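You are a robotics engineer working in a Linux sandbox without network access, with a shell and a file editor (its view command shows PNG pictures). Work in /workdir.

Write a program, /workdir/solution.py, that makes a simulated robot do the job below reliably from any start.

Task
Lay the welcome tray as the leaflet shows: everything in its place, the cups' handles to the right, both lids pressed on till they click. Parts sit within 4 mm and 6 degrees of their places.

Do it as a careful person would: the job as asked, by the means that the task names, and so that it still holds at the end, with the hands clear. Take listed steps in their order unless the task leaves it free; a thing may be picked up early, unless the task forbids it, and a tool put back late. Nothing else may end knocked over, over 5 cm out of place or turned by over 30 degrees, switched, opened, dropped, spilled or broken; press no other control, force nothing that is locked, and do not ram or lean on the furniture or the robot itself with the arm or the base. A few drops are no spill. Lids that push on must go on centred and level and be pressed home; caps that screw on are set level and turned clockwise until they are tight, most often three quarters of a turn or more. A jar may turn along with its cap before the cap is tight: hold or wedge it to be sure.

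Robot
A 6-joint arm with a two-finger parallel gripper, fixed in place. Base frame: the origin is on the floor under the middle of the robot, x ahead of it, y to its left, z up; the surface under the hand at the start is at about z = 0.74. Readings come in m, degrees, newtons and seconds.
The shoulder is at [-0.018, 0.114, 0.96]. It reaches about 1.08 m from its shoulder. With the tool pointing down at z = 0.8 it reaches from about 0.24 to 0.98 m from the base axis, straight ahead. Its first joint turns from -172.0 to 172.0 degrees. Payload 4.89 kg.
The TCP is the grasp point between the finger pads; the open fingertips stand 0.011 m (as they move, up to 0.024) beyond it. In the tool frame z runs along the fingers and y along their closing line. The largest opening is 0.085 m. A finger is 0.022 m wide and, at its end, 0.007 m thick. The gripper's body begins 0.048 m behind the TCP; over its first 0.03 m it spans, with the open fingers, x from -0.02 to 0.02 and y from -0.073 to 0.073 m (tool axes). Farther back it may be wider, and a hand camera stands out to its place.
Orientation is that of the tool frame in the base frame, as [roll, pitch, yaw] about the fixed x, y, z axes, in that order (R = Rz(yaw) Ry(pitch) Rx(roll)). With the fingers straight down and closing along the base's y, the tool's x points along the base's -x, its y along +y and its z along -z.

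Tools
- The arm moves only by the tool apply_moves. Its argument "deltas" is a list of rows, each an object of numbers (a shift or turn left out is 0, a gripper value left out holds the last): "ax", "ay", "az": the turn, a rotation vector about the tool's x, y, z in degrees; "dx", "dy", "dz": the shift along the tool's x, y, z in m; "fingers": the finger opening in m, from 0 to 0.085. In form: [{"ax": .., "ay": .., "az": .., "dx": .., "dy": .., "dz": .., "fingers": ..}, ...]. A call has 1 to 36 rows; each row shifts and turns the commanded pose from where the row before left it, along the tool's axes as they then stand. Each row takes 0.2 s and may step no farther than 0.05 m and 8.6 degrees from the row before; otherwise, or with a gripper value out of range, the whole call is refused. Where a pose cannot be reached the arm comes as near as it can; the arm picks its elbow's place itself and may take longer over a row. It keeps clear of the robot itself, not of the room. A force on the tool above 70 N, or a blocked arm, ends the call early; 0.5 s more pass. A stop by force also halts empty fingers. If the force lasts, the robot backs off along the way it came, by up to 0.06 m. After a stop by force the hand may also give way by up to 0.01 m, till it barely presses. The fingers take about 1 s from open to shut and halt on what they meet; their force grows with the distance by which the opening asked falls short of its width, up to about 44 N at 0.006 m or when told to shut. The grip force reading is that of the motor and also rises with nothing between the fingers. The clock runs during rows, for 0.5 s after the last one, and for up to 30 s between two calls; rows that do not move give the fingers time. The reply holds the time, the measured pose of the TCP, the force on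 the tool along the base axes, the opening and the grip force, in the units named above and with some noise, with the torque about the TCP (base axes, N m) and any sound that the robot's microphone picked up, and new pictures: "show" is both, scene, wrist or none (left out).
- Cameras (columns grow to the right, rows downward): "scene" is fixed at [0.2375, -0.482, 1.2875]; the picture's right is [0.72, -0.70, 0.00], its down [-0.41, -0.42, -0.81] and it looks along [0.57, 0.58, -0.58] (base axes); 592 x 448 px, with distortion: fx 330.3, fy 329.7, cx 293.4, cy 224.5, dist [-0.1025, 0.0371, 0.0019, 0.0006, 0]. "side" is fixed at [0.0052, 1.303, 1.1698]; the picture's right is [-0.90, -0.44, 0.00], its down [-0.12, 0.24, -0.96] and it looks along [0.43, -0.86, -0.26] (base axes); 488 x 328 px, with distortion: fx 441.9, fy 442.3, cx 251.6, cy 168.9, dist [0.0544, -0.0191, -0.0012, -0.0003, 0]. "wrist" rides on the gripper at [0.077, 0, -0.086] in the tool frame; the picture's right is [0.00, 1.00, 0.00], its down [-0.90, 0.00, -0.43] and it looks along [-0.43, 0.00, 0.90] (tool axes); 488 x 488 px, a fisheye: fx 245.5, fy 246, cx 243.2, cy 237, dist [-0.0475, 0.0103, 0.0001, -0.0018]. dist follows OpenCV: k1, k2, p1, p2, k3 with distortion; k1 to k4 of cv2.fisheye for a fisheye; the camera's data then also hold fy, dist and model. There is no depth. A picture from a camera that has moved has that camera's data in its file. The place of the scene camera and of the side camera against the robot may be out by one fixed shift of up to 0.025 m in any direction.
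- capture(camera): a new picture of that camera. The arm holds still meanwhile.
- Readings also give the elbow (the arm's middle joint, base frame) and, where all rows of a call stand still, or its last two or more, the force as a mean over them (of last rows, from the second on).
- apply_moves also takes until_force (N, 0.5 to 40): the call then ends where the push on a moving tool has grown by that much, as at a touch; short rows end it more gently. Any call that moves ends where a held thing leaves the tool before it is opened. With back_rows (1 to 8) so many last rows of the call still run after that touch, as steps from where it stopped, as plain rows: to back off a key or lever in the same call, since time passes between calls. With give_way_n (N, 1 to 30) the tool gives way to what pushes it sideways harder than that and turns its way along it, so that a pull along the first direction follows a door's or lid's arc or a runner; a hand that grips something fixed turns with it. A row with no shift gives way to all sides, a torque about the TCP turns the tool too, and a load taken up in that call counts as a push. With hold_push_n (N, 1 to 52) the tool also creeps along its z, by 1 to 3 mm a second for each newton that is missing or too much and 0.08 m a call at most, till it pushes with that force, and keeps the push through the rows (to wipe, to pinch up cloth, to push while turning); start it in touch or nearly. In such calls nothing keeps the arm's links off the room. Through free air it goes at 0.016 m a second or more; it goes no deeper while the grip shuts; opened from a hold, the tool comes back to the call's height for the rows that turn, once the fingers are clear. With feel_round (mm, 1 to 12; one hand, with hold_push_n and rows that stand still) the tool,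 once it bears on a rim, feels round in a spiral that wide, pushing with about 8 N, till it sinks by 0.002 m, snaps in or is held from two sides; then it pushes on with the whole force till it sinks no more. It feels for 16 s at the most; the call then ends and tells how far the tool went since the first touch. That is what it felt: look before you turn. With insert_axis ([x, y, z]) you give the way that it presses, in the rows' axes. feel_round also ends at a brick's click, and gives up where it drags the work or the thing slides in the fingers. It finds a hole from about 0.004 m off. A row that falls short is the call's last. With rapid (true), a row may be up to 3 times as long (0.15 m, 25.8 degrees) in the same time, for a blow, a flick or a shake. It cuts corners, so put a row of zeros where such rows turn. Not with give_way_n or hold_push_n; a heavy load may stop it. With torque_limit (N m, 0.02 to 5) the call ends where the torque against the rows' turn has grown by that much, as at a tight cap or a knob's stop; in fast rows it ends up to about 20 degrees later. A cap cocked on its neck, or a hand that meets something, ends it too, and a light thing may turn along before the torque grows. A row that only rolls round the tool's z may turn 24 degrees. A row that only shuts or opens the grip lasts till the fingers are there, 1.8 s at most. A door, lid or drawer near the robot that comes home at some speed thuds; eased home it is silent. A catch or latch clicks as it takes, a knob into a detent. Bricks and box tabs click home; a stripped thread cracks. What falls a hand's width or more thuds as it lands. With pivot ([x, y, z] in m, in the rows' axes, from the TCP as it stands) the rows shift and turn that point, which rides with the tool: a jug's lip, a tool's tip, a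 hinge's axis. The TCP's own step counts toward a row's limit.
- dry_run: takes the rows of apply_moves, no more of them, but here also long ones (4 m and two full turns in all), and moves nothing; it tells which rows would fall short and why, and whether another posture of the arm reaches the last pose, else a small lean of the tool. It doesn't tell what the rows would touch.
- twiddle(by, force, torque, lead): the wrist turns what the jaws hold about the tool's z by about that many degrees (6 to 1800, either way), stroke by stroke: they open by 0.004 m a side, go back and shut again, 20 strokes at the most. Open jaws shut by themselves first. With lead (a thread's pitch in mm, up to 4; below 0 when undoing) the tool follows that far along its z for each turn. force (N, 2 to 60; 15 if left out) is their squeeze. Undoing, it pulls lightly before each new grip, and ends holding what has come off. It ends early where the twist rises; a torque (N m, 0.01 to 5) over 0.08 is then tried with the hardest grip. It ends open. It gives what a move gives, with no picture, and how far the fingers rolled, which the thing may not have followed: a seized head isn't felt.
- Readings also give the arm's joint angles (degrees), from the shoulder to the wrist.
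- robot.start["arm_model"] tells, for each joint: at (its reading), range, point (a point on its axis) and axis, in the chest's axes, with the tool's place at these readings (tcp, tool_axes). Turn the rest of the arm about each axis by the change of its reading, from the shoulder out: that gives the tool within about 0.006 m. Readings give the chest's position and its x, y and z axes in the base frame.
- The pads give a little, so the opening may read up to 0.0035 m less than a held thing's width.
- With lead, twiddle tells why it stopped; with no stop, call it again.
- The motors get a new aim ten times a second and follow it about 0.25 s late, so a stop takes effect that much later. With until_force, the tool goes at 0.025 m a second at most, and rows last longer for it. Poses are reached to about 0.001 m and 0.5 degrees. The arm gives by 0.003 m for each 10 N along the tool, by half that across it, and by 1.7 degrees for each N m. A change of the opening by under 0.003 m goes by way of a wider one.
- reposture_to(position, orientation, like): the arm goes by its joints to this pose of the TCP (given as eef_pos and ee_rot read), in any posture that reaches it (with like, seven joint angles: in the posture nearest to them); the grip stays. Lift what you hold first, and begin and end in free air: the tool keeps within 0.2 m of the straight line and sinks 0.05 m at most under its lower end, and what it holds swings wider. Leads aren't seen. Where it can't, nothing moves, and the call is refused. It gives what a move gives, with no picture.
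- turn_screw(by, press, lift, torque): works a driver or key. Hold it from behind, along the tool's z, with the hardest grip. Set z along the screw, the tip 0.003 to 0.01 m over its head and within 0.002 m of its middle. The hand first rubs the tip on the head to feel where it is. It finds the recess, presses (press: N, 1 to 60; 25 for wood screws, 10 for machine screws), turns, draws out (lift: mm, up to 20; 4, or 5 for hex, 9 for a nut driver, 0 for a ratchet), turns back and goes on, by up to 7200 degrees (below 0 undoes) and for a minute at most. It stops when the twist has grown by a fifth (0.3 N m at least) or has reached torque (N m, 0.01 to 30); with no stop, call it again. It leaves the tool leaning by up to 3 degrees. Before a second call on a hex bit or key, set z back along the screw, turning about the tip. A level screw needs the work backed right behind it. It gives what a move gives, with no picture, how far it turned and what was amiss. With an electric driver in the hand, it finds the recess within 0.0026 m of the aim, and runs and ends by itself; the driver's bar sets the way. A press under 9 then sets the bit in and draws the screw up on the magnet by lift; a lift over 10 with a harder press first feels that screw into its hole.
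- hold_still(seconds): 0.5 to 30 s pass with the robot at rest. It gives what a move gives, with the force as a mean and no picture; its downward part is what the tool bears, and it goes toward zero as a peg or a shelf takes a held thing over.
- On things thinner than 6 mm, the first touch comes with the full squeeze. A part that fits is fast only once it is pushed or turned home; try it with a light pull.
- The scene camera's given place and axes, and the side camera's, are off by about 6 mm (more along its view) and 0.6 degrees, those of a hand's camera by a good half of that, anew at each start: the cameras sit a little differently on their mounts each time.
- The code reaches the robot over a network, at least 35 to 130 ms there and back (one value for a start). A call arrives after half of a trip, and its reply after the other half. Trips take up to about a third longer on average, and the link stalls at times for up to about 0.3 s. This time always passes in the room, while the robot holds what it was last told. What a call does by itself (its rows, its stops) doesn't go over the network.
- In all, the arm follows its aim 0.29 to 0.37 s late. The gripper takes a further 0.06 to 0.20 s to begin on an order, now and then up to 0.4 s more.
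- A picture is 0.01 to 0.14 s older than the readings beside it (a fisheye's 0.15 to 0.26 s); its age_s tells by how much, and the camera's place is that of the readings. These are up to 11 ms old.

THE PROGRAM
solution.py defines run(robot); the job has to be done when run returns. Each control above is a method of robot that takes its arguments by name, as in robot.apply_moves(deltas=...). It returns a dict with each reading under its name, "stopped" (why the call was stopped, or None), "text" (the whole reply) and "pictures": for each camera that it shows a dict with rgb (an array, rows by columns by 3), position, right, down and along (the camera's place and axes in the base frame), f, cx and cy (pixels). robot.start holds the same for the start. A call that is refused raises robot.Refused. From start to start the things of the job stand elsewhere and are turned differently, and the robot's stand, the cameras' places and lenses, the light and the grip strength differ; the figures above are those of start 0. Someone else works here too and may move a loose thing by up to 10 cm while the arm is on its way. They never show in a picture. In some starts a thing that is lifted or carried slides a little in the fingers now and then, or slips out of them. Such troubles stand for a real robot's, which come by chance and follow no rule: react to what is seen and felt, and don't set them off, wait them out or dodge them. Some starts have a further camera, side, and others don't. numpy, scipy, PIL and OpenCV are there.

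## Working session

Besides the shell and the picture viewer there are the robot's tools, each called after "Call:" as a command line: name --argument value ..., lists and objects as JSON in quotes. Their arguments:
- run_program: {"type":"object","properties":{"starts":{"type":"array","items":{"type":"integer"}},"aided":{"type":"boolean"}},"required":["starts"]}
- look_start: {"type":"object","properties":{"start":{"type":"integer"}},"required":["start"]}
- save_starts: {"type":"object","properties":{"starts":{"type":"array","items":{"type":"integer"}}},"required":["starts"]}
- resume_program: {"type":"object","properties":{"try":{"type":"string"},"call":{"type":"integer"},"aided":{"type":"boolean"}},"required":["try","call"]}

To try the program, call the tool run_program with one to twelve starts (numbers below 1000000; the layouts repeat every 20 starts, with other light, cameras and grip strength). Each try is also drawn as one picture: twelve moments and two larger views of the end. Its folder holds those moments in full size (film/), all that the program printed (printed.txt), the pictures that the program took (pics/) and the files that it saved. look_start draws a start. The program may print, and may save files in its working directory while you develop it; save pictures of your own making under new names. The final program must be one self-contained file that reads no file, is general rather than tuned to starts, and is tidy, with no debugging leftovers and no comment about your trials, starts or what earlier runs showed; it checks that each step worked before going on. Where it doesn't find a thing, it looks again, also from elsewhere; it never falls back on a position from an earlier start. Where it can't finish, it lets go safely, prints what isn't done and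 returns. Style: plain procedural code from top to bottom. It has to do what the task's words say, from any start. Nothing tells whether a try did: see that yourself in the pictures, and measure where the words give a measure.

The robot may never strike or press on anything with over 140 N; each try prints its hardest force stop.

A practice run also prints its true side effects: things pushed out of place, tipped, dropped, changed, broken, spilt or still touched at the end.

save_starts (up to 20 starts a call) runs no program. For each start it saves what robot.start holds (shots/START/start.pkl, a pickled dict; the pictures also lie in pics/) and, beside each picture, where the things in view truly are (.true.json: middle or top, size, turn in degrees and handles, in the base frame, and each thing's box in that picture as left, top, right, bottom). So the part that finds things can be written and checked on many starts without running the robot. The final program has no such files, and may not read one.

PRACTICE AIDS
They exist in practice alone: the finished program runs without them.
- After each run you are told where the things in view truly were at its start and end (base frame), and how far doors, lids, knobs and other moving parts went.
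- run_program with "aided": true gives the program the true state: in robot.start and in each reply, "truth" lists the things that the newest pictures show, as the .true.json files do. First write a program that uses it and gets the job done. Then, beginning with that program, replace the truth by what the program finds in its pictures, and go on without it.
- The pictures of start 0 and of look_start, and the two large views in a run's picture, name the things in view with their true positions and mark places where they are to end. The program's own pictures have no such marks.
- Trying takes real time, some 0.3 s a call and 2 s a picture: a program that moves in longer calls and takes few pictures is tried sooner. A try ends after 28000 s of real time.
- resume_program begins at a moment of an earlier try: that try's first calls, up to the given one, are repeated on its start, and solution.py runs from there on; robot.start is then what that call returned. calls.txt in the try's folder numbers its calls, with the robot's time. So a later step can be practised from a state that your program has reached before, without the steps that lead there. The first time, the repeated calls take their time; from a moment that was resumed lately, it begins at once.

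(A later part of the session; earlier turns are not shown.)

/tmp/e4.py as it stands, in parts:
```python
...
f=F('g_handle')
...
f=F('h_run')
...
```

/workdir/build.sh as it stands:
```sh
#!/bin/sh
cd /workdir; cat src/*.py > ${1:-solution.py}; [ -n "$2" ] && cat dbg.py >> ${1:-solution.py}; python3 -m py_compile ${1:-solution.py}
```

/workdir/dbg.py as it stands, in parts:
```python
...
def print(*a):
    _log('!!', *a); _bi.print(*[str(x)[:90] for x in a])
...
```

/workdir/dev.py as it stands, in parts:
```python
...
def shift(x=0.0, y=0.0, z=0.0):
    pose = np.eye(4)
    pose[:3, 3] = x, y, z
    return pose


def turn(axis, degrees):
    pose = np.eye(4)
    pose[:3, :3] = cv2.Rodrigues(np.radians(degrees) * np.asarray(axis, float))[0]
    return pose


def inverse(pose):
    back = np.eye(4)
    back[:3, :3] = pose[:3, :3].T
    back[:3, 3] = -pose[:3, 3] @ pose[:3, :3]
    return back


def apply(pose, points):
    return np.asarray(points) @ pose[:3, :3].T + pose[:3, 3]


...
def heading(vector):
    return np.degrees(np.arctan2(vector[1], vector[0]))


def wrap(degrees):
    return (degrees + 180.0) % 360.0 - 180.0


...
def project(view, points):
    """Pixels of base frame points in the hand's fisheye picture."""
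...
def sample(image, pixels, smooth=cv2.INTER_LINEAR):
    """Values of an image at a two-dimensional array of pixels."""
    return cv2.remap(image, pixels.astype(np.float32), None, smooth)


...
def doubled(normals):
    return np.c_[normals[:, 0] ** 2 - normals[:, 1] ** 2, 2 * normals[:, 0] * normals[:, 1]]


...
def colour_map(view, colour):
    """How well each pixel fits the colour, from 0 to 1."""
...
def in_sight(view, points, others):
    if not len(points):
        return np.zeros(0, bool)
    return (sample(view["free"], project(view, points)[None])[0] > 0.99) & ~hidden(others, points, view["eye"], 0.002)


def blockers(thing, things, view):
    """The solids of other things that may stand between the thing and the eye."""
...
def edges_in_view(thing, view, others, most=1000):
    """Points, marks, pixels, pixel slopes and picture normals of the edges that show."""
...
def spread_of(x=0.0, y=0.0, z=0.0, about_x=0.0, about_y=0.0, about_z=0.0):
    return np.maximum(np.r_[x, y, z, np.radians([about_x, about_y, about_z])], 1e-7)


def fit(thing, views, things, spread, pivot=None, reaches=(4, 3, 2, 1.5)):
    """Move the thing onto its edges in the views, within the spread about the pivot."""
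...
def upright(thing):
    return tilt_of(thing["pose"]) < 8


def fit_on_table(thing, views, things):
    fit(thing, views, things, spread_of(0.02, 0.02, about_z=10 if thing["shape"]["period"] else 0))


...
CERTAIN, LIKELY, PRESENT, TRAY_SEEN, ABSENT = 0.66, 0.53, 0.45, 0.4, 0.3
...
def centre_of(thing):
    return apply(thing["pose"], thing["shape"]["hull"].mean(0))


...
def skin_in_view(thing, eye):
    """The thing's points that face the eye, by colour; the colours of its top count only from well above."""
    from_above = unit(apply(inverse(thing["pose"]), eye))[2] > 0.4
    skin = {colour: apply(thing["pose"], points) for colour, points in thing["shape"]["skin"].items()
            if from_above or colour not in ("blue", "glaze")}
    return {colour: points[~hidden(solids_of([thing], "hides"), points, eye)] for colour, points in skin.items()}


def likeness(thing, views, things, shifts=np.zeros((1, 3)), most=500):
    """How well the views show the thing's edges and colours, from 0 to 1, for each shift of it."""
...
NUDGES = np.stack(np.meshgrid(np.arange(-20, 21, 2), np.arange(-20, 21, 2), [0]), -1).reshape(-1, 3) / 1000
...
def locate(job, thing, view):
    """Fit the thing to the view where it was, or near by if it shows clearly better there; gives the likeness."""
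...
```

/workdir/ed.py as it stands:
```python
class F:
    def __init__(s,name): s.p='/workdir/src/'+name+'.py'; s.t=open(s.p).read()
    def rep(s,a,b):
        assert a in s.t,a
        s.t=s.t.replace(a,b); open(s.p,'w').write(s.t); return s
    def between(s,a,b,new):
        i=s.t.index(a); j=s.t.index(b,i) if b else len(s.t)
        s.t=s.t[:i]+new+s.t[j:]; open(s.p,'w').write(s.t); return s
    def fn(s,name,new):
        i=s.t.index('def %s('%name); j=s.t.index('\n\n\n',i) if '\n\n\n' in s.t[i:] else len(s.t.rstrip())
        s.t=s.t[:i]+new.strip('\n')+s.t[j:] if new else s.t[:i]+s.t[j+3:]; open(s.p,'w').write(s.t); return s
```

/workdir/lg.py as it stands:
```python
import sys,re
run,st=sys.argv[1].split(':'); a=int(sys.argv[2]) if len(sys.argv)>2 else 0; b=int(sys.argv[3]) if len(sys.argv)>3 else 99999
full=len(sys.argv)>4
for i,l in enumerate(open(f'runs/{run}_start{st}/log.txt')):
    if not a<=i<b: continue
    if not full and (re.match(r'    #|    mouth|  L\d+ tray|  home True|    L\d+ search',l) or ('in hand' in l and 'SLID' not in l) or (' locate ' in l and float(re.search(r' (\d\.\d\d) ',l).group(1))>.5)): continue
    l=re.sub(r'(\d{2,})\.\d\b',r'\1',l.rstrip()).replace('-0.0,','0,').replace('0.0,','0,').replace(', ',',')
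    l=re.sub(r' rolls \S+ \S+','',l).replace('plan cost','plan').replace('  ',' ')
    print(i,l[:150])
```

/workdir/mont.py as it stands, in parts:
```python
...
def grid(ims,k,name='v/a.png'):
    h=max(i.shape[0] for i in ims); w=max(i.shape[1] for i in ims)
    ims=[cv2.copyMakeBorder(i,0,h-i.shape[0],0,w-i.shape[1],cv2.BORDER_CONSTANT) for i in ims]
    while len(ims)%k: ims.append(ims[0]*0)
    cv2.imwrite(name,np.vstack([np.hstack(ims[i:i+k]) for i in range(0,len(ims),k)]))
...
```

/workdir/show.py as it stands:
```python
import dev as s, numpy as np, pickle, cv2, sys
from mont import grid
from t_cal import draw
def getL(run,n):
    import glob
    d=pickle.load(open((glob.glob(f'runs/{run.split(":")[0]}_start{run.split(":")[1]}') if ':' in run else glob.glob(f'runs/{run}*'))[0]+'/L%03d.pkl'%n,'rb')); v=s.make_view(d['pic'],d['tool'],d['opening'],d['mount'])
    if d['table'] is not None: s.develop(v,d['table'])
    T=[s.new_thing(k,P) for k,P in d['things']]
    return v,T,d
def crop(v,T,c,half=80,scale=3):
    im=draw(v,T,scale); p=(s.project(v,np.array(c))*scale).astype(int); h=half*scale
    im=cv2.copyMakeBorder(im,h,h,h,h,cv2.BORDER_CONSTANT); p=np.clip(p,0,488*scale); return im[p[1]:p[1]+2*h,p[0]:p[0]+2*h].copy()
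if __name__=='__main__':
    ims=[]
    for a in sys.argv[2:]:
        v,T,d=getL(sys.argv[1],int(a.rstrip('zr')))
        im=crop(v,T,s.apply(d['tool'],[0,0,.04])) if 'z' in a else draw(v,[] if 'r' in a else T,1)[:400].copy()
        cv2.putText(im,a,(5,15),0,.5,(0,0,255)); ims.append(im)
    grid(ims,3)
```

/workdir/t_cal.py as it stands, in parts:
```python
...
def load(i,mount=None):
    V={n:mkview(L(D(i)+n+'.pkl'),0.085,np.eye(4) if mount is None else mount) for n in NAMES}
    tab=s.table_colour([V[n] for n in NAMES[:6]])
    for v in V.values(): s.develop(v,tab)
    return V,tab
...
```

```bash
cd /workdir && python3 lg.py 020:10 | sed -n '/STEP sugar/,/STEP lid/p' | head -50; echo ....; python3 lg.py 020:12 | sed -n '/STEP spoon/,$p' | head -40; for s in 7 12; do grep -A14 "STEP cup" runs/020_start$s/log.txt | grep -v "mouth\|tray\|    #" | cut -c1-150; done
```

```text
144 STEP sugar canister #302 t682
145  plan 0.0 lean 0>0 tilt 0>0 at [0,0,49] w 0.048 open 0.064 from [487,-362,740] 0s
148 DROPPED sugar canister
149 !! sugar canister: dropped on purpose
150 STEP sugar canister #318 t710
153  L77 FOUND True sugar canister tilt 89 [464,-306,763] moved [-23,57,-54] truth err [0.4,1.0,-0.2] tilt 90
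154  NO PLAN sugar canister 0s
155  ASIDE sugar canister #340
156  plan 6.8 lean 44>45 tilt 89>0 at [-3.2,5.6,36] w 0.048 open 0.057 from [449,-279,763] 7s
164  L84 FOUND True sugar canister tilt 179 [478,-362,769] moved [-0.1,-0.2,-2.3] truth err [0.6,0.7,-0.3] tilt 180
165 STEP sugar canister #369 t826
166  NO PLAN sugar canister 0s
167  ASIDE sugar canister #369
168  plan 47 lean 46>45 tilt 179>90 at [-4.6,-4.6,23] w 0.048 open 0.064 from [478,-361,799] 34s
171  L87 in hand 0.62>0.74 SLID [1.2,1.3,-0.5] [0.5,-0.4,0.1]
176  L91 FOUND True sugar canister tilt 90 [695,-224,763] moved [-1.3,-0.9,-2.2] truth err [0.1,0.9,-0.5] tilt 89
177 STEP sugar canister #399 t910
178  NO PLAN sugar canister 0s
179  ASIDE sugar canister #399
180  plan 6.4 lean 45>45 tilt 90>0 at [5.6,-3.2,36] w 0.048 open 0.064 from [674,-202,763] 7s
188  L98 FOUND True sugar canister tilt 179 [695,-222,769] moved [-0.9,0.4,-2.5] truth err [0.6,0.2,-0.5] tilt 180
189 STEP sugar canister #429 t980
190  NO PLAN sugar canister 0s
191  ASIDE sugar canister #429
192  plan 47 lean 45>45 tilt 179>90 at [4.6,4.6,23] w 0.048 open 0.064 from [695,-222,799] 27s
200  L105 FOUND True sugar canister tilt 89 [479,-362,764] moved [0.7,-0.9,-1.7] truth err [0.4,0.1,-0.0] tilt 90
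201 STEP sugar canister #462 t1065
202  NO PLAN sugar canister 0s
203  ASIDE sugar canister #462
204  plan 6.3 lean 44>45 tilt 89>0 at [-6.2,-1.7,36] w 0.048 open 0.064 from [458,-341,763] 6s
212  L112 FOUND True sugar canister tilt 179 [479,-361,769] moved [0.6,0.4,-2.6] truth err [0.2,0.3,-0.6] tilt 180
213 STEP sugar canister #491 t1129
214  NO PLAN sugar canister 0s
215  ASIDE sugar canister #491
216  plan 47 lean 46>45 tilt 179>90 at [3.2,-5.6,23] w 0.048 open 0.064 from [479,-361,799] 28s
219  L115 in hand 0.54>0.75 SLID [-1.0,1.5,-0.8] [0.2,0.4,0.2]
224  L119 FOUND True sugar canister tilt 89 [696,-223,763] moved [0,-0.2,-2.1] truth err [0.4,0.6,-0.3] tilt 90
225 STEP sugar canister #520 t1212
226  NO PLAN sugar canister 0s
227  ASIDE sugar canister #520
228  plan 6.3 lean 44>45 tilt 89>0 at [-3.2,5.6,36] w 0.048 open 0.064 from [675,-202,763] 5s
236  L126 FOUND True sugar canister tilt 179 [697,-223,769] moved [0.5,-0.1,-2.6]
237 STEP sugar canister #549 t1275
238  NO PLAN sugar canister 0s
239  ASIDE sugar canister #549
240  plan 47 lean 46>45 tilt 179>90 at [-4.6,-4.6,23] w 0.048 open 0.064 from [696,-223,799] 44s
243  L129 in hand 0.58>0.69 SLID [1.3,0.8,-1.2] [-0.3,-0.9,-0.8]
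248  L133 FOUND True sugar canister tilt 89 [478,-361,763] moved [0.3,0.5,-2.3] truth err [-0.1,0.4,-0.6] tilt 90
249 STEP sugar canister #578 t1357
250  NO PLAN sugar canister 0s
....
272 STEP spoon #571 t1234
273  plan 0.7 lean 0>0 tilt 0>0 at [0,-26,24] w 0.012 open 0.028 from [482,-247,750] 0s
276 DROPPED spoon
277 !! spoon: dropped on purpose
278 STEP spoon #587 t1261
280  L149 FOUND True spoon tilt 0 [510,-267,748] moved [20,-15,-61] truth err [0.5,0.8,-0.5] tilt 0
281  NO PLAN spoon 2s
282  ASIDE spoon #596
283  NO PLAN spoon 2s
284  ASIDE spoon #596
285  NO PLAN spoon 3s
286 STEP spoon #596 t1274
287  NO PLAN spoon 3s
288  ASIDE spoon #596
289  NO PLAN spoon 4s
290  ASIDE spoon #596
291  NO PLAN spoon 2s
292 CHECK #596 t1274
303 STEP spoon #598 t1308
304  NO PLAN spoon 1s
305  ASIDE spoon #598
306  NO PLAN spoon 2s
307  ASIDE spoon #598
308  NO PLAN spoon 3s
309 STEP spoon #598 t1308
310  NO PLAN spoon 3s
311  ASIDE spoon #598
312  NO PLAN spoon 3s
313  ASIDE spoon #598
314  NO PLAN spoon 1s
315 CHECK #598 t1308
326 STEP spoon #599 t1323
327  NO PLAN spoon 2s
328  ASIDE spoon #599
329  NO PLAN spoon 2s
330  ASIDE spoon #599
331  NO PLAN spoon 3s
332 STEP spoon #599 t1323
333  NO PLAN spoon 4s
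334  ASIDE spoon #599
STEP cup #559 t1346
  plan cost 0.1 lean 0>0 rolls -28 -7 tilt 0>0 at [0.0, 0.0, 59.0] w 0.059 open 0.075 from [819.7, -199.3, 740.0] 1s
  L140 locate  cup 0.74 [-0.3, -0.0, 0.0] [0.0, 0.0, 0.4] at [819.8, -199.1, 740.0]
  L142 in hand 0.66>0.66 
  home True off seat [0.3, -0.2, -0.1]
  L143 locate  cup 0.65 [0.1, 0.4, 0.0] [0.0, 0.0, -0.4] at [569.8, 336.3, 748.0]
  inspect True [0.1, 0.3, 0.0] [0.0, 0.0, -0.2]
STEP cup #579 t1391
  plan cost 0.4 lean 0>0 rolls -76 65 tilt 0>0 at [0.0, 0.0, 59.0] w 0.059 open 0.075 from [863.5, -98.2, 740.0] 1s
  L144 locate  cup 0.73 [0.2, 0.8, 0.0] [-0.0, -0.0, -0.0] at [863.3, -97.4, 740.0]
  L146 in hand 0.65>0.65 
  home True off seat [0.6, -0.2, 0.3]
  L147 locate  cup 0.68 [-0.1, 0.3, 0.0] [0.0, -0.0, 1.4] at [564.0, 161.2, 748.0]
  inspect True [0.5, 0.5, 0.0] [0.0, -0.0, 1.5]
STEP spoon #599 t1433
  plan cost 1.8 lean 7>7 rolls -37 15 tilt 0>0 at [-0.0, -28.5, 23.9] w 0.012 open 0.028 from [531.8, -148.1, 750.0] 1s
  L148 locate  spoon 0.86 [-0.5, -0.4, 0.0] [0.0, 0.0, -0.4] at [531.4, -147.6, 750.0]
STEP cup #530 t1156
  plan cost 0.2 lean 0>0 rolls -39 49 tilt 0>0 at [0.0, 0.0, 59.0] w 0.059 open 0.075 from [658.4, -217.2, 740.0] 1s
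  L135 locate  cup 0.78 [-0.2, -0.1, 0.0] [0.0, -0.0, -0.3] at [658.1, -217.1, 740.0]
  L137 in hand 0.65>0.65 
  home True off seat [0.9, 0.5, 0.3]
  L138 locate  cup 0.63 [-1.2, 0.0, 0.0] [-0.0, -0.0, 2.4] at [557.8, 254.0, 748.0]
  inspect True [-0.7, 0.1, 0.0] [-0.0, -0.0, 2.3]
STEP cup #550 t1196
  plan cost 0.5 lean 0>0 rolls -87 74 tilt 0>0 at [0.0, 0.0, 59.0] w 0.059 open 0.075 from [627.0, -389.4, 740.0] 1s
  L139 locate  cup 0.73 [-0.0, 0.5, 0.0] [0.0, -0.0, 0.6] at [626.7, -389.0, 740.0]
  L141 in hand 0.62>0.62 
  home True off seat [-0.2, -0.4, 0.1]
  L142 locate  cup 0.66 [0.7, -0.1, 0.0] [-0.0, -0.0, 1.5] at [540.6, 77.6, 748.0]
  inspect True [1.3, -0.1, 0.0] [0.0, -0.0, 1.7]
STEP spoon #571 t1234
  plan cost 0.7 lean 0>0 rolls -48 9 tilt 0>0 at [0.0, -26.0, 24.0] w 0.012 open 0.028 from [482.8, -247.8, 750.0] 0s
  L143 locate  spoon 0.85 [-0.1, -0.6, 0.0] [0.0, -0.0, 0.3] at [482.2, -247.7, 750.0]
```

```bash
cd /workdir && export OMP_NUM_THREADS=1 OPENBLAS_NUM_THREADS=1 && cat > t46.py <<'E'
import dev as s, numpy as np, pickle, glob, re, sys
def tru(d,P):
    c=[x for x in d['truth'] or [] if 'cup' in x['name']]
    if not c: return None
    x=min(c,key=lambda x:np.linalg.norm(np.array(x['centre'][:2])-P[:2,3])); return x['yaw'] if np.linalg.norm(np.array(x['centre'][:2])-P[:2,3])<.025 else None
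def L(r,n): return pickle.load(open(f'{r}/L{n:03d}.pkl','rb'))
rows=[]
for r in sorted(sum((glob.glob(f'runs/{k}_start*') for k in sys.argv[1:]),[])):
    txt=open(r+'/log.txt').read()
    for m in re.finditer(r'STEP cup[^\n]*\n  plan cost \S+ lean (\S+) rolls (\S+) (\S+) [^\n]*\n  L(\d+) locate  cup(?:(?!STEP).)*?L(\d+) in hand ([^\n]*)(?:(?!STEP).)*?L(\d+) locate  cup \S+ \[[^\]]*\] \[[^\]]*\] at (\[[^\]]*\])\n  inspect (\w+) \[[^\]]*\] (\[[^\]]*\])',txt,re.S):
        a,b,c=int(m[4]),int(m[5]),int(m[7]); d=L(r,b); i=d['held'][0]; out=[]
        for n in (a,a+1,b,c):
            d=L(r,n); P=d['things'][i][1]; t=tru(d,P); out.append(np.nan if t is None else s.wrap(s.heading(P[:,0])-t))
        tray=d['things'][0][1]; tt=[x['yaw'] for x in d['truth'] if 'tray' in x['name']][0]; t=tru(d,P)
        g=s.inverse(L(r,b)['things'][i][1])@L(r,b)['tool']
        rows.append((t-tt+180)%360-180 if t is not None else np.nan)
        print(r[5:],'lean',m[1],'cam from handle %4.0f'%s.heading(g[:,0]),'est-true: survey %.1f grasp %.1f hover %.1f final %.1f'%tuple(out),'| tray est %.1f'%s.wrap(s.heading(tray[:,0])-tt),'| true off %.0f'%rows[-1],'seen',eval(m[10])[2],'SLID' if 'SLID' in m[6] else '')
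print(np.nanstd(rows),np.nanmean(rows))
E
python3 t46.py 016 019 020
```

```text
016_start11 lean 0>0 cam from handle  -46 est-true: survey 0.5 grasp 0.5 hover 0.7 final 0.8 | tray est -0.2 | true off -1 seen 0.2 
016_start11 lean 0>0 cam from handle  -45 est-true: survey -0.4 grasp 0.6 hover 0.7 final 0.9 | tray est -0.1 | true off -1 seen -0.3 
016_start14 lean 0>0 cam from handle    0 est-true: survey 0.0 grasp 0.7 hover -0.1 final -0.3 | tray est -0.3 | true off 0 seen 0.2 
016_start14 lean 0>0 cam from handle -120 est-true: survey 0.2 grasp 0.2 hover 0.8 final 0.7 | tray est -0.3 | true off -1 seen -0.8 
016_start15 lean 0>0 cam from handle  120 est-true: survey -0.2 grasp -0.7 hover 0.1 final 0.2 | tray est 0.2 | true off 0 seen 0.3 
016_start15 lean 0>0 cam from handle   16 est-true: survey -0.7 grasp 0.9 hover 0.0 final 0.2 | tray est 0.2 | true off 0 seen -0.9 
016_start8 lean 0>0 cam from handle -120 est-true: survey 0.4 grasp -0.1 hover 0.8 final 1.0 | tray est -0.0 | true off -1 seen -0.8 
016_start8 lean 0>0 cam from handle -135 est-true: survey 0.6 grasp -0.2 hover 0.1 final -0.0 | tray est -0.0 | true off 0 seen -0.9 
019_start0 lean 0>0 cam from handle -165 est-true: survey -0.3 grasp -0.1 hover 0.1 final 0.2 | tray est -0.8 | true off -1 seen -0.5 
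019_start2 lean 0>0 cam from handle  -61 est-true: survey 0.3 grasp 0.7 hover 1.1 final 1.2 | tray est 0.2 | true off -1 seen -0.5 
019_start2 lean 0>0 cam from handle -120 est-true: survey -0.5 grasp 0.1 hover 0.2 final 0.3 | tray est 0.3 | true off 0 seen -0.7 
019_start3 lean 23>23 cam from handle   -0 est-true: survey 0.2 grasp -0.6 hover -0.9 final -0.4 | tray est -0.4 | true off 0 seen 0.4 
019_start3 lean 22>22 cam from handle -135 est-true: survey -0.4 grasp 0.6 hover 0.6 final 0.6 | tray est -0.4 | true off -1 seen -1.1 
020_start10 lean 0>0 cam from handle  -60 est-true: survey -0.6 grasp 0.3 hover 1.3 final 0.8 | tray est -0.2 | true off -1 seen -0.5 
020_start12 lean 0>0 cam from handle -120 est-true: survey 1.1 grasp 0.8 hover -2.5 final -2.7 | tray est 0.3 | true off 3 seen 2.3 
020_start12 lean 0>0 cam from handle -165 est-true: survey -0.9 grasp -0.4 hover 0.3 final -0.5 | tray est 0.5 | true off 1 seen 1.7 
020_start13 lean 0>0 cam from handle  -30 est-true: survey -0.1 grasp -0.2 hover 0.8 final 0.9 | tray est -0.1 | true off -1 seen -0.1 
020_start13 lean 0>0 cam from handle -165 est-true: survey 0.2 grasp 0.5 hover -0.1 final -0.2 | tray est -0.2 | true off 0 seen 0.6 
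020_start16 lean 0>0 cam from handle -120 est-true: survey 0.2 grasp 0.6 hover 0.9 final 0.8 | tray est -0.2 | true off -1 seen -0.8 
020_start16 lean 0>0 cam from handle -165 est-true: survey 0.3 grasp 0.1 hover -0.3 final -0.2 | tray est -0.2 | true off 0 seen 1.2 
020_start17 lean 0>0 cam from handle -150 est-true: survey 0.8 grasp -0.4 hover -0.2 final -0.3 | tray est -0.3 | true off 0 seen 0.3 
020_start17 lean 0>0 cam from handle -120 est-true: survey 0.5 grasp 0.3 hover 0.6 final 0.7 | tray est -0.3 | true off -1 seen -0.8 
020_start18 lean 0>0 cam from handle  165 est-true: survey -0.1 grasp -1.1 hover -0.7 final -0.7 | tray est 0.3 | true off 1 seen 0.2 
020_start19 lean 0>0 cam from handle   -0 est-true: survey 0.4 grasp 0.3 hover 0.3 final 0.4 | tray est 0.4 | true off 0 seen 0.2 
020_start5 lean 0>0 cam from handle -120 est-true: survey -0.0 grasp 0.3 hover 0.6 final 1.2 | tray est 0.2 | true off -1 seen -0.6 
020_start5 lean 0>0 cam from handle -165 est-true: survey -0.2 grasp 0.3 hover 0.5 final 0.1 | tray est 0.1 | true off 0 seen 0.7 
020_start7 lean 0>0 cam from handle  -60 est-true: survey -0.5 grasp 0.2 hover 0.3 final 1.1 | tray est 0.1 | true off -1 seen -0.2 
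020_start7 lean 0>0 cam from handle -150 est-true: survey -0.3 grasp -0.5 hover -4.7 final -4.8 | tray est 0.2 | true off 5 seen 1.5 
020_start9 lean 0>0 cam from handle  -30 est-true: survey 0.1 grasp 0.5 hover 0.6 final 0.7 | tray est -0.3 | true off -1 seen -0.3 
1.3057997399145855 -0.13793103448275862
```

```bash
cd /workdir && export OMP_NUM_THREADS=1 OPENBLAS_NUM_THREADS=1 && sed -n '/^CHECK/,$p' runs/020_start7/log.txt | cut -c1-130; python3 show.py 020:7 145z 146z 147z $(ls runs/020_start7/L*.pkl | tail -1 | sed 's/.*L//;s/.pkl//')
```

```text
CHECK #738 t1791
  L184 tray 0.73 [0.5, -0.3, -0.0] [0.0, -0.0, 0.1]
  L184 locate  yellow pack 0.80 [0.5, -0.6, 0.0] [-0.0, 0.0, -0.7] at [731.2, 234.5, 752.0]
  L184 locate  lid 0.86 [0.6, -0.1, 0.0] [-0.0, -0.0, -0.0] at [728.2, 145.6, 800.0]
  L184 locate  lid 0.83 [0.8, -0.2, -0.0] [-0.0, 0.0, 0.0] at [725.7, 60.6, 800.0]
  L184 locate  milk 0.87 [0.1, 0.4, 0.0] [0.0, 0.0, 0.0] at [660.8, 333.1, 748.0]
  L184 locate  milk 0.94 [0.0, 0.2, 0.0] [0.0, 0.0, 0.0] at [657.5, 243.1, 748.0]
  L184 locate  milk 0.94 [-0.0, -0.0, 0.0] [0.0, -0.0, -0.0] at [655.3, 153.1, 748.0]
  L184 locate  milk 0.91 [-0.7, -0.2, 0.0] [0.0, -0.0, -0.0] at [652.8, 63.1, 748.0]
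  L184 locate  cup 0.55 [-0.2, 0.9, -0.0] [-0.0, 0.0, -1.5] at [569.7, 336.2, 748.0]
  L184 locate  cup 0.66 [-0.8, 0.4, 0.0] [-0.0, 0.0, -0.2] at [564.2, 161.5, 748.0]
  L184 locate  spoon 0.70 [0.0, 0.3, 0.0] [0.0, 0.0, -0.1] at [575.1, 241.5, 761.5]
  L184 locate  spoon 0.81 [-0.8, -0.2, -0.0] [0.0, -0.0, 0.1] at [569.1, 61.8, 761.5]
!! The tray is laid.
END calls 744 looks 184 cpu 488
```

View /workdir/v/a.png

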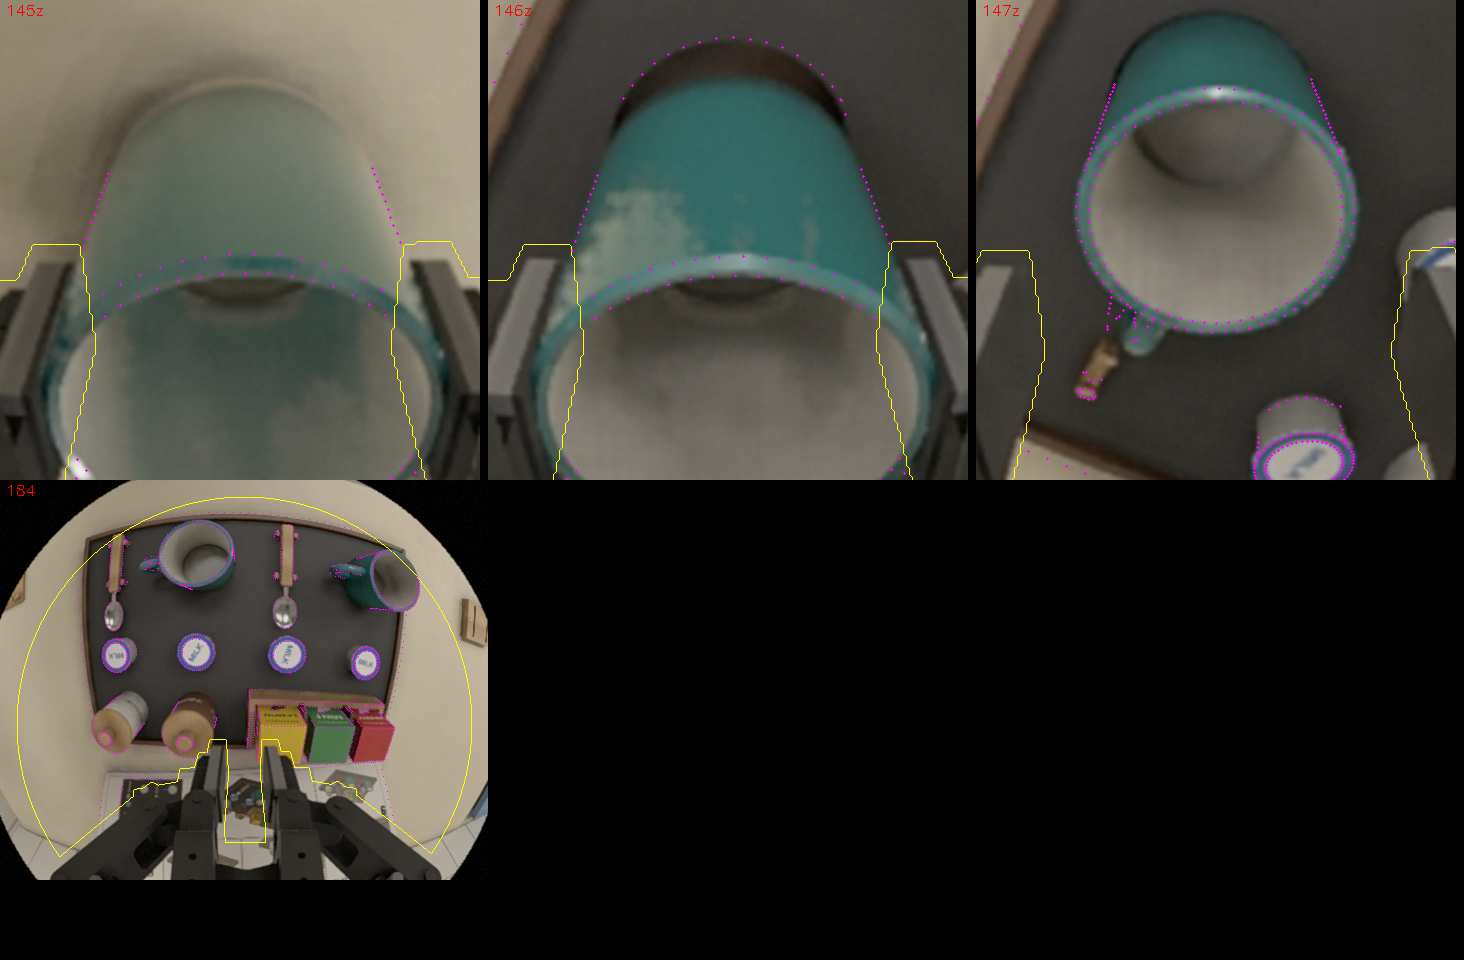

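```bash
cd /workdir && export OMP_NUM_THREADS=1 OPENBLAS_NUM_THREADS=1 && cat > t47.py <<'E'
from show import *
import glob,re
from t46 import tru
def sweep(t,v,T):
    A=np.arange(-12,12.1,1); sc=np.array([s.likeness(dict(t,pose=t['pose']@s.turn(s.Z,a)),[v],[o for o in T if o is not t])[0] for a in A]); return A[sc.argmax()],sc.max()-sc[0]/2-sc[-1]/2
E
sed -i 's/^rows=\[\]/rows=[]\nif __name__!="__main__": sys=type("x",(),dict(argv=[]))/; s/^print(np.nanstd/if rows: print(np.nanstd/' t46.py; cat >> t47.py <<'E'
res={'check':[], 'near':[], 'far':[]}
for r in sorted(sum((glob.glob(f'runs/{k}_start*') for k in ('016','019','020')),[])):
    run=r[5:8]+':'+r.split('start')[1]; txt=open(r+'/log.txt').read(); seen=set()
    for m in re.finditer(r'L(\d+) locate  cup \S+ \[[^\]]*\] \[[^\]]*\] at (\[[^\]]*, 748.0\])',txt):
        v,T,d=getL(run,int(m[1])); p=np.array(eval(m[2]))/1e3; t=min([t for t in T if t['kind']=='cup'],key=lambda t:np.linalg.norm(t['pose'][:3,3]-p))
        tr=tru(d,t['pose'])
        if tr is None: continue
        t['pose']=s.shift(*t['pose'][:3,3])@s.turn(s.Z,tr+np.random.uniform(-6,6))
        e0=s.wrap(s.heading(t['pose'][:,0])-tr); s.locate(dict(things=T),t,v); e1=s.wrap(s.heading(t['pose'][:,0])-tr)
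        a,c=sweep(t,v,T); e2=e1+a
        t['pose']=t['pose']@s.turn(s.Z,a); s.fit_on_table(t,[v],T); e3=s.wrap(s.heading(t['pose'][:,0])-tr)
        eye=s.apply(s.inverse(t['pose']),v['eye']); k='check' if eye[2]>.235 else 'near' if abs(s.heading(eye))<100 else 'far'
        res[k].append((e0,e1,e2,e3,c,np.hypot(eye[0],eye[1])))
for k,a in res.items():
    a=np.array(a); print(k,len(a),'rms start/fit/sweep/sweep+fit',np.sqrt((a[:,:4]**2).mean(0)).round(2),'max',np.abs(a[:,:4]).max(0).round(1),'contrast',a[:,4].mean().round(3))
print(np.array(res['check'])[:,[1,2,3,5]].round(2).tolist())
E
time python3 t47.py
```

```text
check 49 rms start/fit/sweep/sweep+fit [3.36 2.1  4.83 4.02] max [6.  9.  8.8 9.1] contrast 0.063
near 15 rms start/fit/sweep/sweep+fit [3.75 3.39 4.4  3.75] max [6.  9.2 6.7 8.7] contrast 0.07
far 21 rms start/fit/sweep/sweep+fit [3.95 2.69 3.47 2.64] max [6.  8.  6.1 5.3] contrast 0.054
[[-0.02, -4.02, -0.13, 0.15], [-4.42, -4.42, -4.58, 0.06], [-1.2, -4.2, -1.13, 0.14], [0.35, -3.65, -3.55, 0.06], [-0.03, -5.03, -0.06, 0.17], [-0.84, -8.84, -8.44, 0.11], [-0.4, -4.4, -0.41, 0.15], [-0.47, -5.47, -6.29, 0.07], [5.88, -4.12, -0.87, 0.15], [0.69, -4.31, -5.84, 0.07], [-0.74, -3.74, -0.76, 0.15], [0.74, -4.26, -5.62, 0.07], [-0.79, -3.79, -0.79, 0.15], [0.55, -3.45, -5.64, 0.07], [-0.49, -4.49, -0.51, 0.15], [-0.18, -6.18, -6.45, 0.06], [-0.33, -4.33, -0.35, 0.15], [0.09, -5.91, -6.27, 0.06], [-0.41, -4.41, -0.39, 0.15], [0.05, -4.95, -4.88, 0.06], [-0.62, -2.62, -0.61, 0.14], [8.95, -3.05, 0.09, 0.07], [-1.01, -5.01, -1.05, 0.15], [0.25, -5.75, -4.24, 0.06], [-1.43, -4.43, -1.43, 0.14], [0.44, -4.56, -3.35, 0.06], [-1.18, -4.18, -1.17, 0.14], [0.69, -5.31, -4.48, 0.06], [-0.44, -5.44, -0.5, 0.14], [0.03, -5.97, -6.28, 0.07], [-0.82, -4.82, -0.82, 0.15],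 [-5.2, -5.2, -5.19, 0.07], [-0.75, -4.75, -0.7, 0.15], [0.01, -5.99, -6.06, 0.07], [-0.79, -3.79, -0.79, 0.15], [0.04, -5.96, -6.35, 0.07], [0.2, 1.2, 0.24, 0.14], [-4.17, -6.17, -6.57, 0.06], [-0.46, -4.46, -0.57, 0.14], [-0.2, -5.2, -5.44, 0.06], [-0.11, -4.11, -0.12, 0.14], [0.56, -3.44, 0.41, 0.07], [-0.44, -4.44, -0.43, 0.17], [-0.5, 6.5, 9.09, 0.1], [0.21, -3.79, 0.25, 0.14], [-1.08, -4.08, -0.29, 0.07], [-0.41, -4.41, -0.42, 0.15], [-4.57, -4.57, -4.2, 0.06], [-0.45, -6.45, -8.21, 0.08]]
real	0m39.094s
user	0m38.396s
sys	0m0.604s
```

```bash
cd /workdir && export OMP_NUM_THREADS=1 OPENBLAS_NUM_THREADS=1 && cat > t48.py <<'E'
from show import *
import glob
from t46 import tru
ims=[]
for run in ('020:7','020:13'):
    n=max(int(f[-7:-4]) for f in glob.glob('runs/%s_start%s/L*.pkl'%tuple(run.split(':'))))
    v,T,d=getL(run,n)
    for t in [t for t in T if t['kind']=='cup']:
        tr=tru(d,t['pose']); P=s.shift(*t['pose'][:3,3])@s.turn(s.Z,tr); O=[o for o in T if o is not t]; E=[];K=[]
        for a in range(-10,11,2):
            u=dict(t,pose=P@s.turn(s.Z,a)); e,px,sl,nr=s.edges_in_view(u,v,[]); g=s.sample(v['grain'],px[None])[0]
            E.append(((g*s.doubled(nr)).sum(1)*e[:,6]).sum()/e[:,6].sum()); pts=s.skin_in_view(u,v['eye'])['teal']; K.append(s.sample(s.colour_map(v,'teal'),s.project(v,pts)[None]).mean())
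        print(run,np.round(E,2),np.round(K,2))
        u=dict(t,pose=P); c=s.apply(P,[.04,0,.05]); ims.append(crop(v,[u],c,22,8))
        p=s.project(v,c).astype(int); m=s.colour_map(v,'teal')[p[1]-22:p[1]+22,p[0]-22:p[0]+22]; ims.append(cv2.cvtColor(cv2.resize((m*255).astype(np.uint8),None,fx=8,fy=8),cv2.COLOR_GRAY2BGR))
grid(ims,4)
E
python3 t48.py
```

```text
020:7 [0.79 0.78 0.78 0.81 0.82 0.84 0.84 0.78 0.77 0.8  0.8 ] [0.45 0.48 0.54 0.53 0.5  0.47 0.42 0.42 0.41 0.36 0.36]
020:7 [0.76 0.75 0.74 0.8  0.86 0.86 0.83 0.78 0.78 0.78 0.77] [0.4  0.4  0.45 0.45 0.37 0.34 0.35 0.36 0.35 0.31 0.28]
020:13 [0.74 0.73 0.74 0.8  0.86 0.88 0.84 0.78 0.76 0.76 0.74] [0.41 0.41 0.47 0.46 0.4  0.38 0.38 0.38 0.35 0.31 0.29]
020:13 [0.79 0.8  0.81 0.81 0.82 0.82 0.8  0.78 0.79 0.8  0.79] [0.49 0.55 0.56 0.53 0.47 0.43 0.4  0.38 0.34 0.33 0.33]
```

View /workdir/v/a.png

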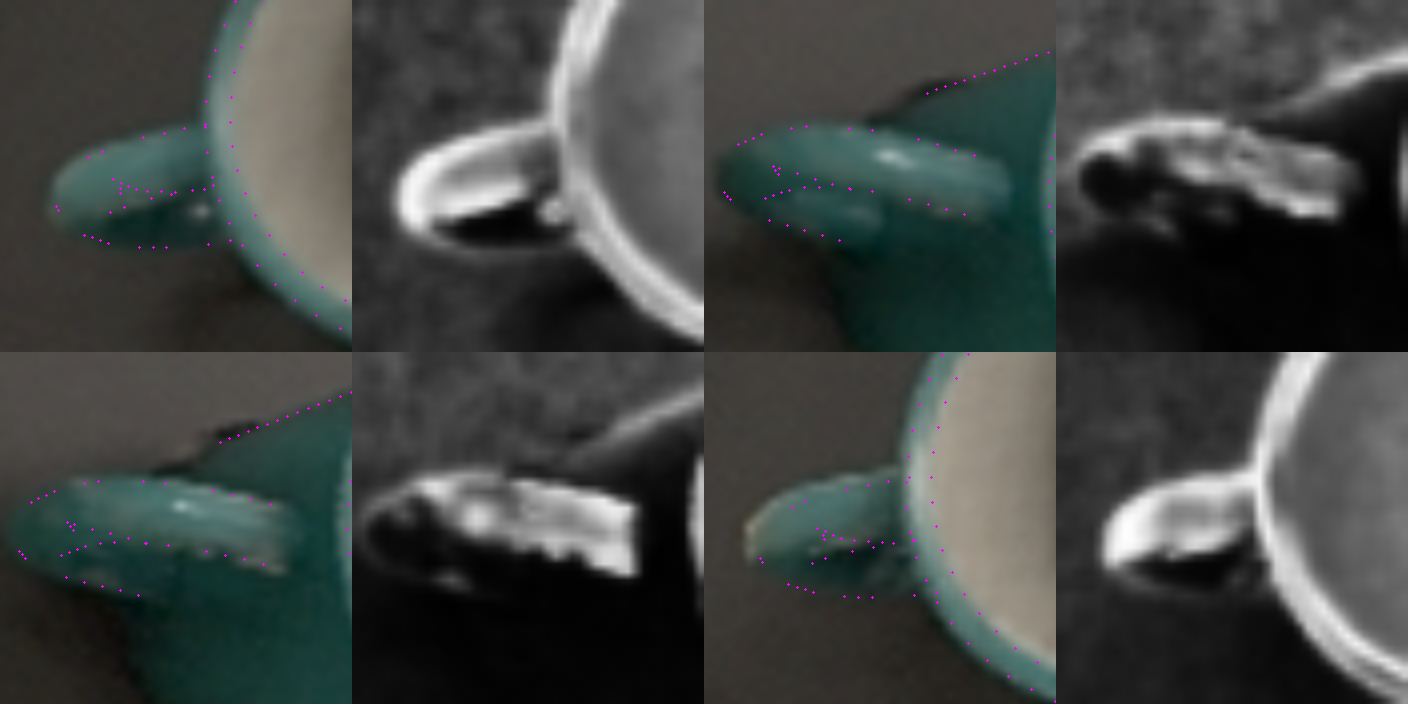

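```bash
cd /workdir && export OMP_NUM_THREADS=1 OPENBLAS_NUM_THREADS=1 && cat > t49.py <<'E'
from show import *
import glob
from t46 import tru
A=[]
for r in sorted(sum((glob.glob(f'runs/{k}_start*') for k in ('016','019','020')),[])):
    run=r[5:8]+':'+r.split('start')[1]; n=max(int(f[-7:-4]) for f in glob.glob(r+'/L*.pkl')); v,T,d=getL(run,n); B=[]
    for t in [t for t in T if t['kind']=='cup' and abs(t['pose'][2,3]-.748)<.001]:
        tr=tru(d,t['pose'])
        if tr is None: continue
        t['pose']=s.shift(*t['pose'][:3,3])@s.turn(s.Z,tr); pts=s.skin_in_view(t,v['eye'])['teal']; pts=pts[s.in_sight(v,pts,s.blockers(t,T,v))]
        if len(pts): px=s.project(v,pts)[None]; B.append(np.c_[s.sample(v['tint'],px)[0],s.sample(s.colour_map(v,'teal'),px)[0]])
    if B: B=np.vstack(B); A.append(B); L=B[B[:,3]<.3]; print(run,len(B),'%.2f'%B[:,3].mean(),np.median(L[:,:3],0).round(2),end=' | ')
A=np.vstack(A); L=A[(A[:,3]<.4)&(A[:,0]<-.3)]; print(); print(np.percentile(L[:,:3],[10,25,50,75,90],axis=0).round(2))
E
python3 t49.py
```

```text
016:11 127 0.45 [-0.74  0.08 -1.57] | 016:14 123 0.41 [-0.8   0.11 -1.48] | 016:15 131 0.30 [-0.94  0.18 -1.02] | 016:8 118 0.42 [-0.77  0.07 -1.55] | 019:0 116 0.43 [-0.72  0.07 -1.55] | 019:3 119 0.38 [-0.73  0.07 -1.7 ] | 019:6 124 0.44 [-0.74  0.09 -1.48] | 020:12 123 0.35 [-0.85  0.09 -1.63] | 020:13 119 0.38 [-0.76  0.07 -1.7 ] | 020:16 121 0.36 [-0.75  0.1  -1.59] | 020:17 89 0.35 [-0.88  0.07 -1.59] | 020:18 130 0.39 [-0.88  0.15 -1.1 ] | 020:19 118 0.37 [-0.72  0.08 -1.61] | 020:7 121 0.39 [-0.78  0.08 -1.54] | 020:9 115 0.41 [-0.81  0.11 -1.32] | 
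[[-1.02  0.04 -1.97]
 [-0.92  0.07 -1.65]
 [-0.78  0.11 -1.44]
 [-0.65  0.15 -1.15]
 [-0.51  0.18 -0.89]]
```

```bash
cd /workdir && export OMP_NUM_THREADS=1 OPENBLAS_NUM_THREADS=1 && cat > e8.py <<'E'
from ed import F
F('c_vision').rep('''"teal": [((-0.35, 0.07, -0.65), (0.14, 0.06, 0.35))],''','''"teal": [((-0.35, 0.07, -0.65), (0.14, 0.06, 0.35)), ((-0.75, 0.1, -1.3), (0.2, 0.06, 0.5))],''')
F('g_handle').fn('locate','''def locate(job, thing, view):
    """Fit the thing to the view where it was, or near by if it shows clearly better there; gives the likeness."""
    things, before, tries = job["things"], thing["pose"], []
    if not upright(thing):
        fit(thing, [view], things, spread_of(0.0005, 0.0005, about_z=1), shift(*centre_of(thing)), (2, 1.5))
        return likeness(thing, [view], things)[0]
    scores = likeness(thing, [view], things, NUDGES)
    starts = [(before, 0), (shift(*NUDGES[np.argmax(scores - 3 * np.linalg.norm(NUDGES, axis=1))]) @ before, 0.06)]
    starts += [(before @ turn(Z, angle), 0.005) for angle in (-12, -8, -4, 4, 8, 12) if thing["kind"] == "cup"]
    for thing["pose"], cost in starts:
        fit_on_table(thing, [view], things)
        tries.append((likeness(thing, [view], things)[0] - cost, thing["pose"]))
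    score, thing["pose"] = max(tries, key=lambda pair: pair[0])
    if score < PRESENT:
        score, thing["pose"] = scores[len(NUDGES) // 2], before
    return score
''')
E
PYTHONPATH=. python3 e8.py; ./build.sh dev.py; time python3 t47.py | cut -c1-1300
```

```text
check 49 rms start/fit/sweep/sweep+fit [3.54 0.57 1.51 1.26] max [5.8 1.4 4.5 6.1] contrast 0.077
near 15 rms start/fit/sweep/sweep+fit [3.07 1.3  1.24 1.19] max [6.  4.4 3.4 3.9] contrast 0.106
far 21 rms start/fit/sweep/sweep+fit [3.17 0.7  1.15 0.68] max [5.4 2.  2.5 2. ] contrast 0.059
[[-0.14, -1.14, -0.06, 0.15], [0.13, 1.13, 0.12, 0.06], [-1.1, -1.1, -1.12, 0.14], [0.29, -0.71, 0.28, 0.06], [-0.03, 0.97, -0.05, 0.17], [-0.82, 3.18, -0.76, 0.11], [-0.37, 0.63, -0.37, 0.15], [-0.46, -1.46, -0.47, 0.07], [-0.87, -1.87, -0.83, 0.15], [0.65, 1.65, 0.68, 0.07], [-0.75, -0.75, -0.77, 0.15], [0.73, 1.73, 0.69, 0.07], [-0.79, -0.79, -0.77, 0.15], [0.55, 0.55, 0.55, 0.07], [-0.48, -0.48, -0.49, 0.15], [-0.21, -0.21, -0.19, 0.06], [-0.31, -0.31, -0.31, 0.15], [0.08, 1.08, 0.06, 0.06], [-0.39, -0.39, -0.41, 0.15], [0.07, 0.07, 0.05, 0.06], [-0.63, 0.37, -0.52, 0.14], [-0.1, 1.9, 0.08, 0.07], [-1.03, -0.03, -1.15, 0.15], [0.26, 0.26, 0.3, 0.06], [-1.42, 0.58, -1.4, 0.14], [0.39, 0.39, 0.33, 0.06], [-1.19, 0.81, -1.09, 0.14], [0.26, 1.26, 0.59, 0.06], [-0.44, -0.44, -0.44, 0.14], [0.04, -3.96, -6.09, 0.07], [-0.76, -0.76, -0.74, 0.15], [0.07, -3.93, 0.03, 0.07], [-0.66, -2.66, -0.72, 0.15], [-0.5, -4.5, -5.06, 0.07], [-1.14, -1.14, -0.83, 0.15], [0.05, -1.95, 0.03, 0.07], [0.23, 0.23, 0.24, 0.14], [-0.22, 0.78, -0.33, 0.06], [-0.55, -0.55, -0.51, 0.14], [-0.24, -0.24, -0.25, 0.06], [-0.25, -0.25, -0.14, 0.14], [0.42, 0.42, 0.49, 0.07], [-0.42, -0.42, -0.43, 0.17], [-0.44, 2.56, -0.49, 0.1], [0.25, 0.25, 0.25, 0.14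], [-0.3, -0.3, -0.24, 0.07], [-0.43, -0.43, -0.42, 0.15], 
real	1m35.160s
user	1m33.792s
sys	0m0.728s
```

```bash
cd /workdir && export OMP_NUM_THREADS=1 OPENBLAS_NUM_THREADS=1 && cat > t50.py <<'E'
from show import *
import glob,re
from t46 import tru
res={'table':[], 'tray':[]}
for r in sorted(sum((glob.glob(f'runs/{k}_start*') for k in ('016','019','020')),[])):
    run=r[5:8]+':'+r.split('start')[1]; txt=open(r+'/log.txt').read()
    for m in re.finditer(r'L(\d+) locate  cup (\S+) \[[^\]]*\] \[[^\]]*\] at (\[[^\]]*, 74[08].0\])',txt):
        v,T,d=getL(run,int(m[1])); p=np.array(eval(m[3]))/1e3; t=min([t for t in T if t['kind']=='cup'],key=lambda t:np.linalg.norm(t['pose'][:3,3]-p))
        tr=tru(d,t['pose'])
        if tr is None or float(m[2])<.45 or not s.upright(t): continue
        e0=s.wrap(s.heading(t['pose'][:,0])-tr); l=s.locate(dict(things=T),t,v); e1=s.wrap(s.heading(t['pose'][:,0])-tr)
        res['table' if p[2]<.745 else 'tray'].append((e0,e1,float(m[2]),l))
        if abs(e1)>1.8: print(run,m[1],p,'%.1f %.1f'%(e0,e1),'cam %.0f'%s.heading(s.apply(s.inverse(t['pose']),v['eye'])))
for k,a in res.items():
    a=np.array(a); print(k,len(a),'rms',np.sqrt((a[:,:2]**2).mean(0)).round(2),'max',np.abs(a[:,:2]).max(0).round(1),'like',a[:,2:].mean(0).round(2),a[:,2:].min(0).round(2))
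E
time python3 t50.py; python3 show.py 020:10 74r 75r 76r 77r 90r 91r; python3 - <<'E'
from show import *
ims=[]
for n in (74,75,76,77,88,89,90,91):
    v,T,d=getL('020:10',n); t=[t for t in T if t['kind']=='sugar canister'][0]
    c=[x['centre'] for x in d['truth'] if 'sugar' in x['name']][0]; ims.append(crop(v,[] if n<80 else [t],c,55,3))
grid(ims,4)
E
```

```text
016:15 77 [0.652  0.1845 0.748 ] 0.2 3.9 cam 11
019:0 158 [0.5172 0.0554 0.748 ] 0.2 1.9 cam -165
table 48 rms [0.43 0.5 ] max [1.1 1.4] like [0.76 0.78] [0.63 0.63]
tray 85 rms [0.96 0.74] max [4.8 3.9] like [0.63 0.73] [0.5  0.62]
real	1m23.300s
user	1m21.872s
sys	0m1.175s
```

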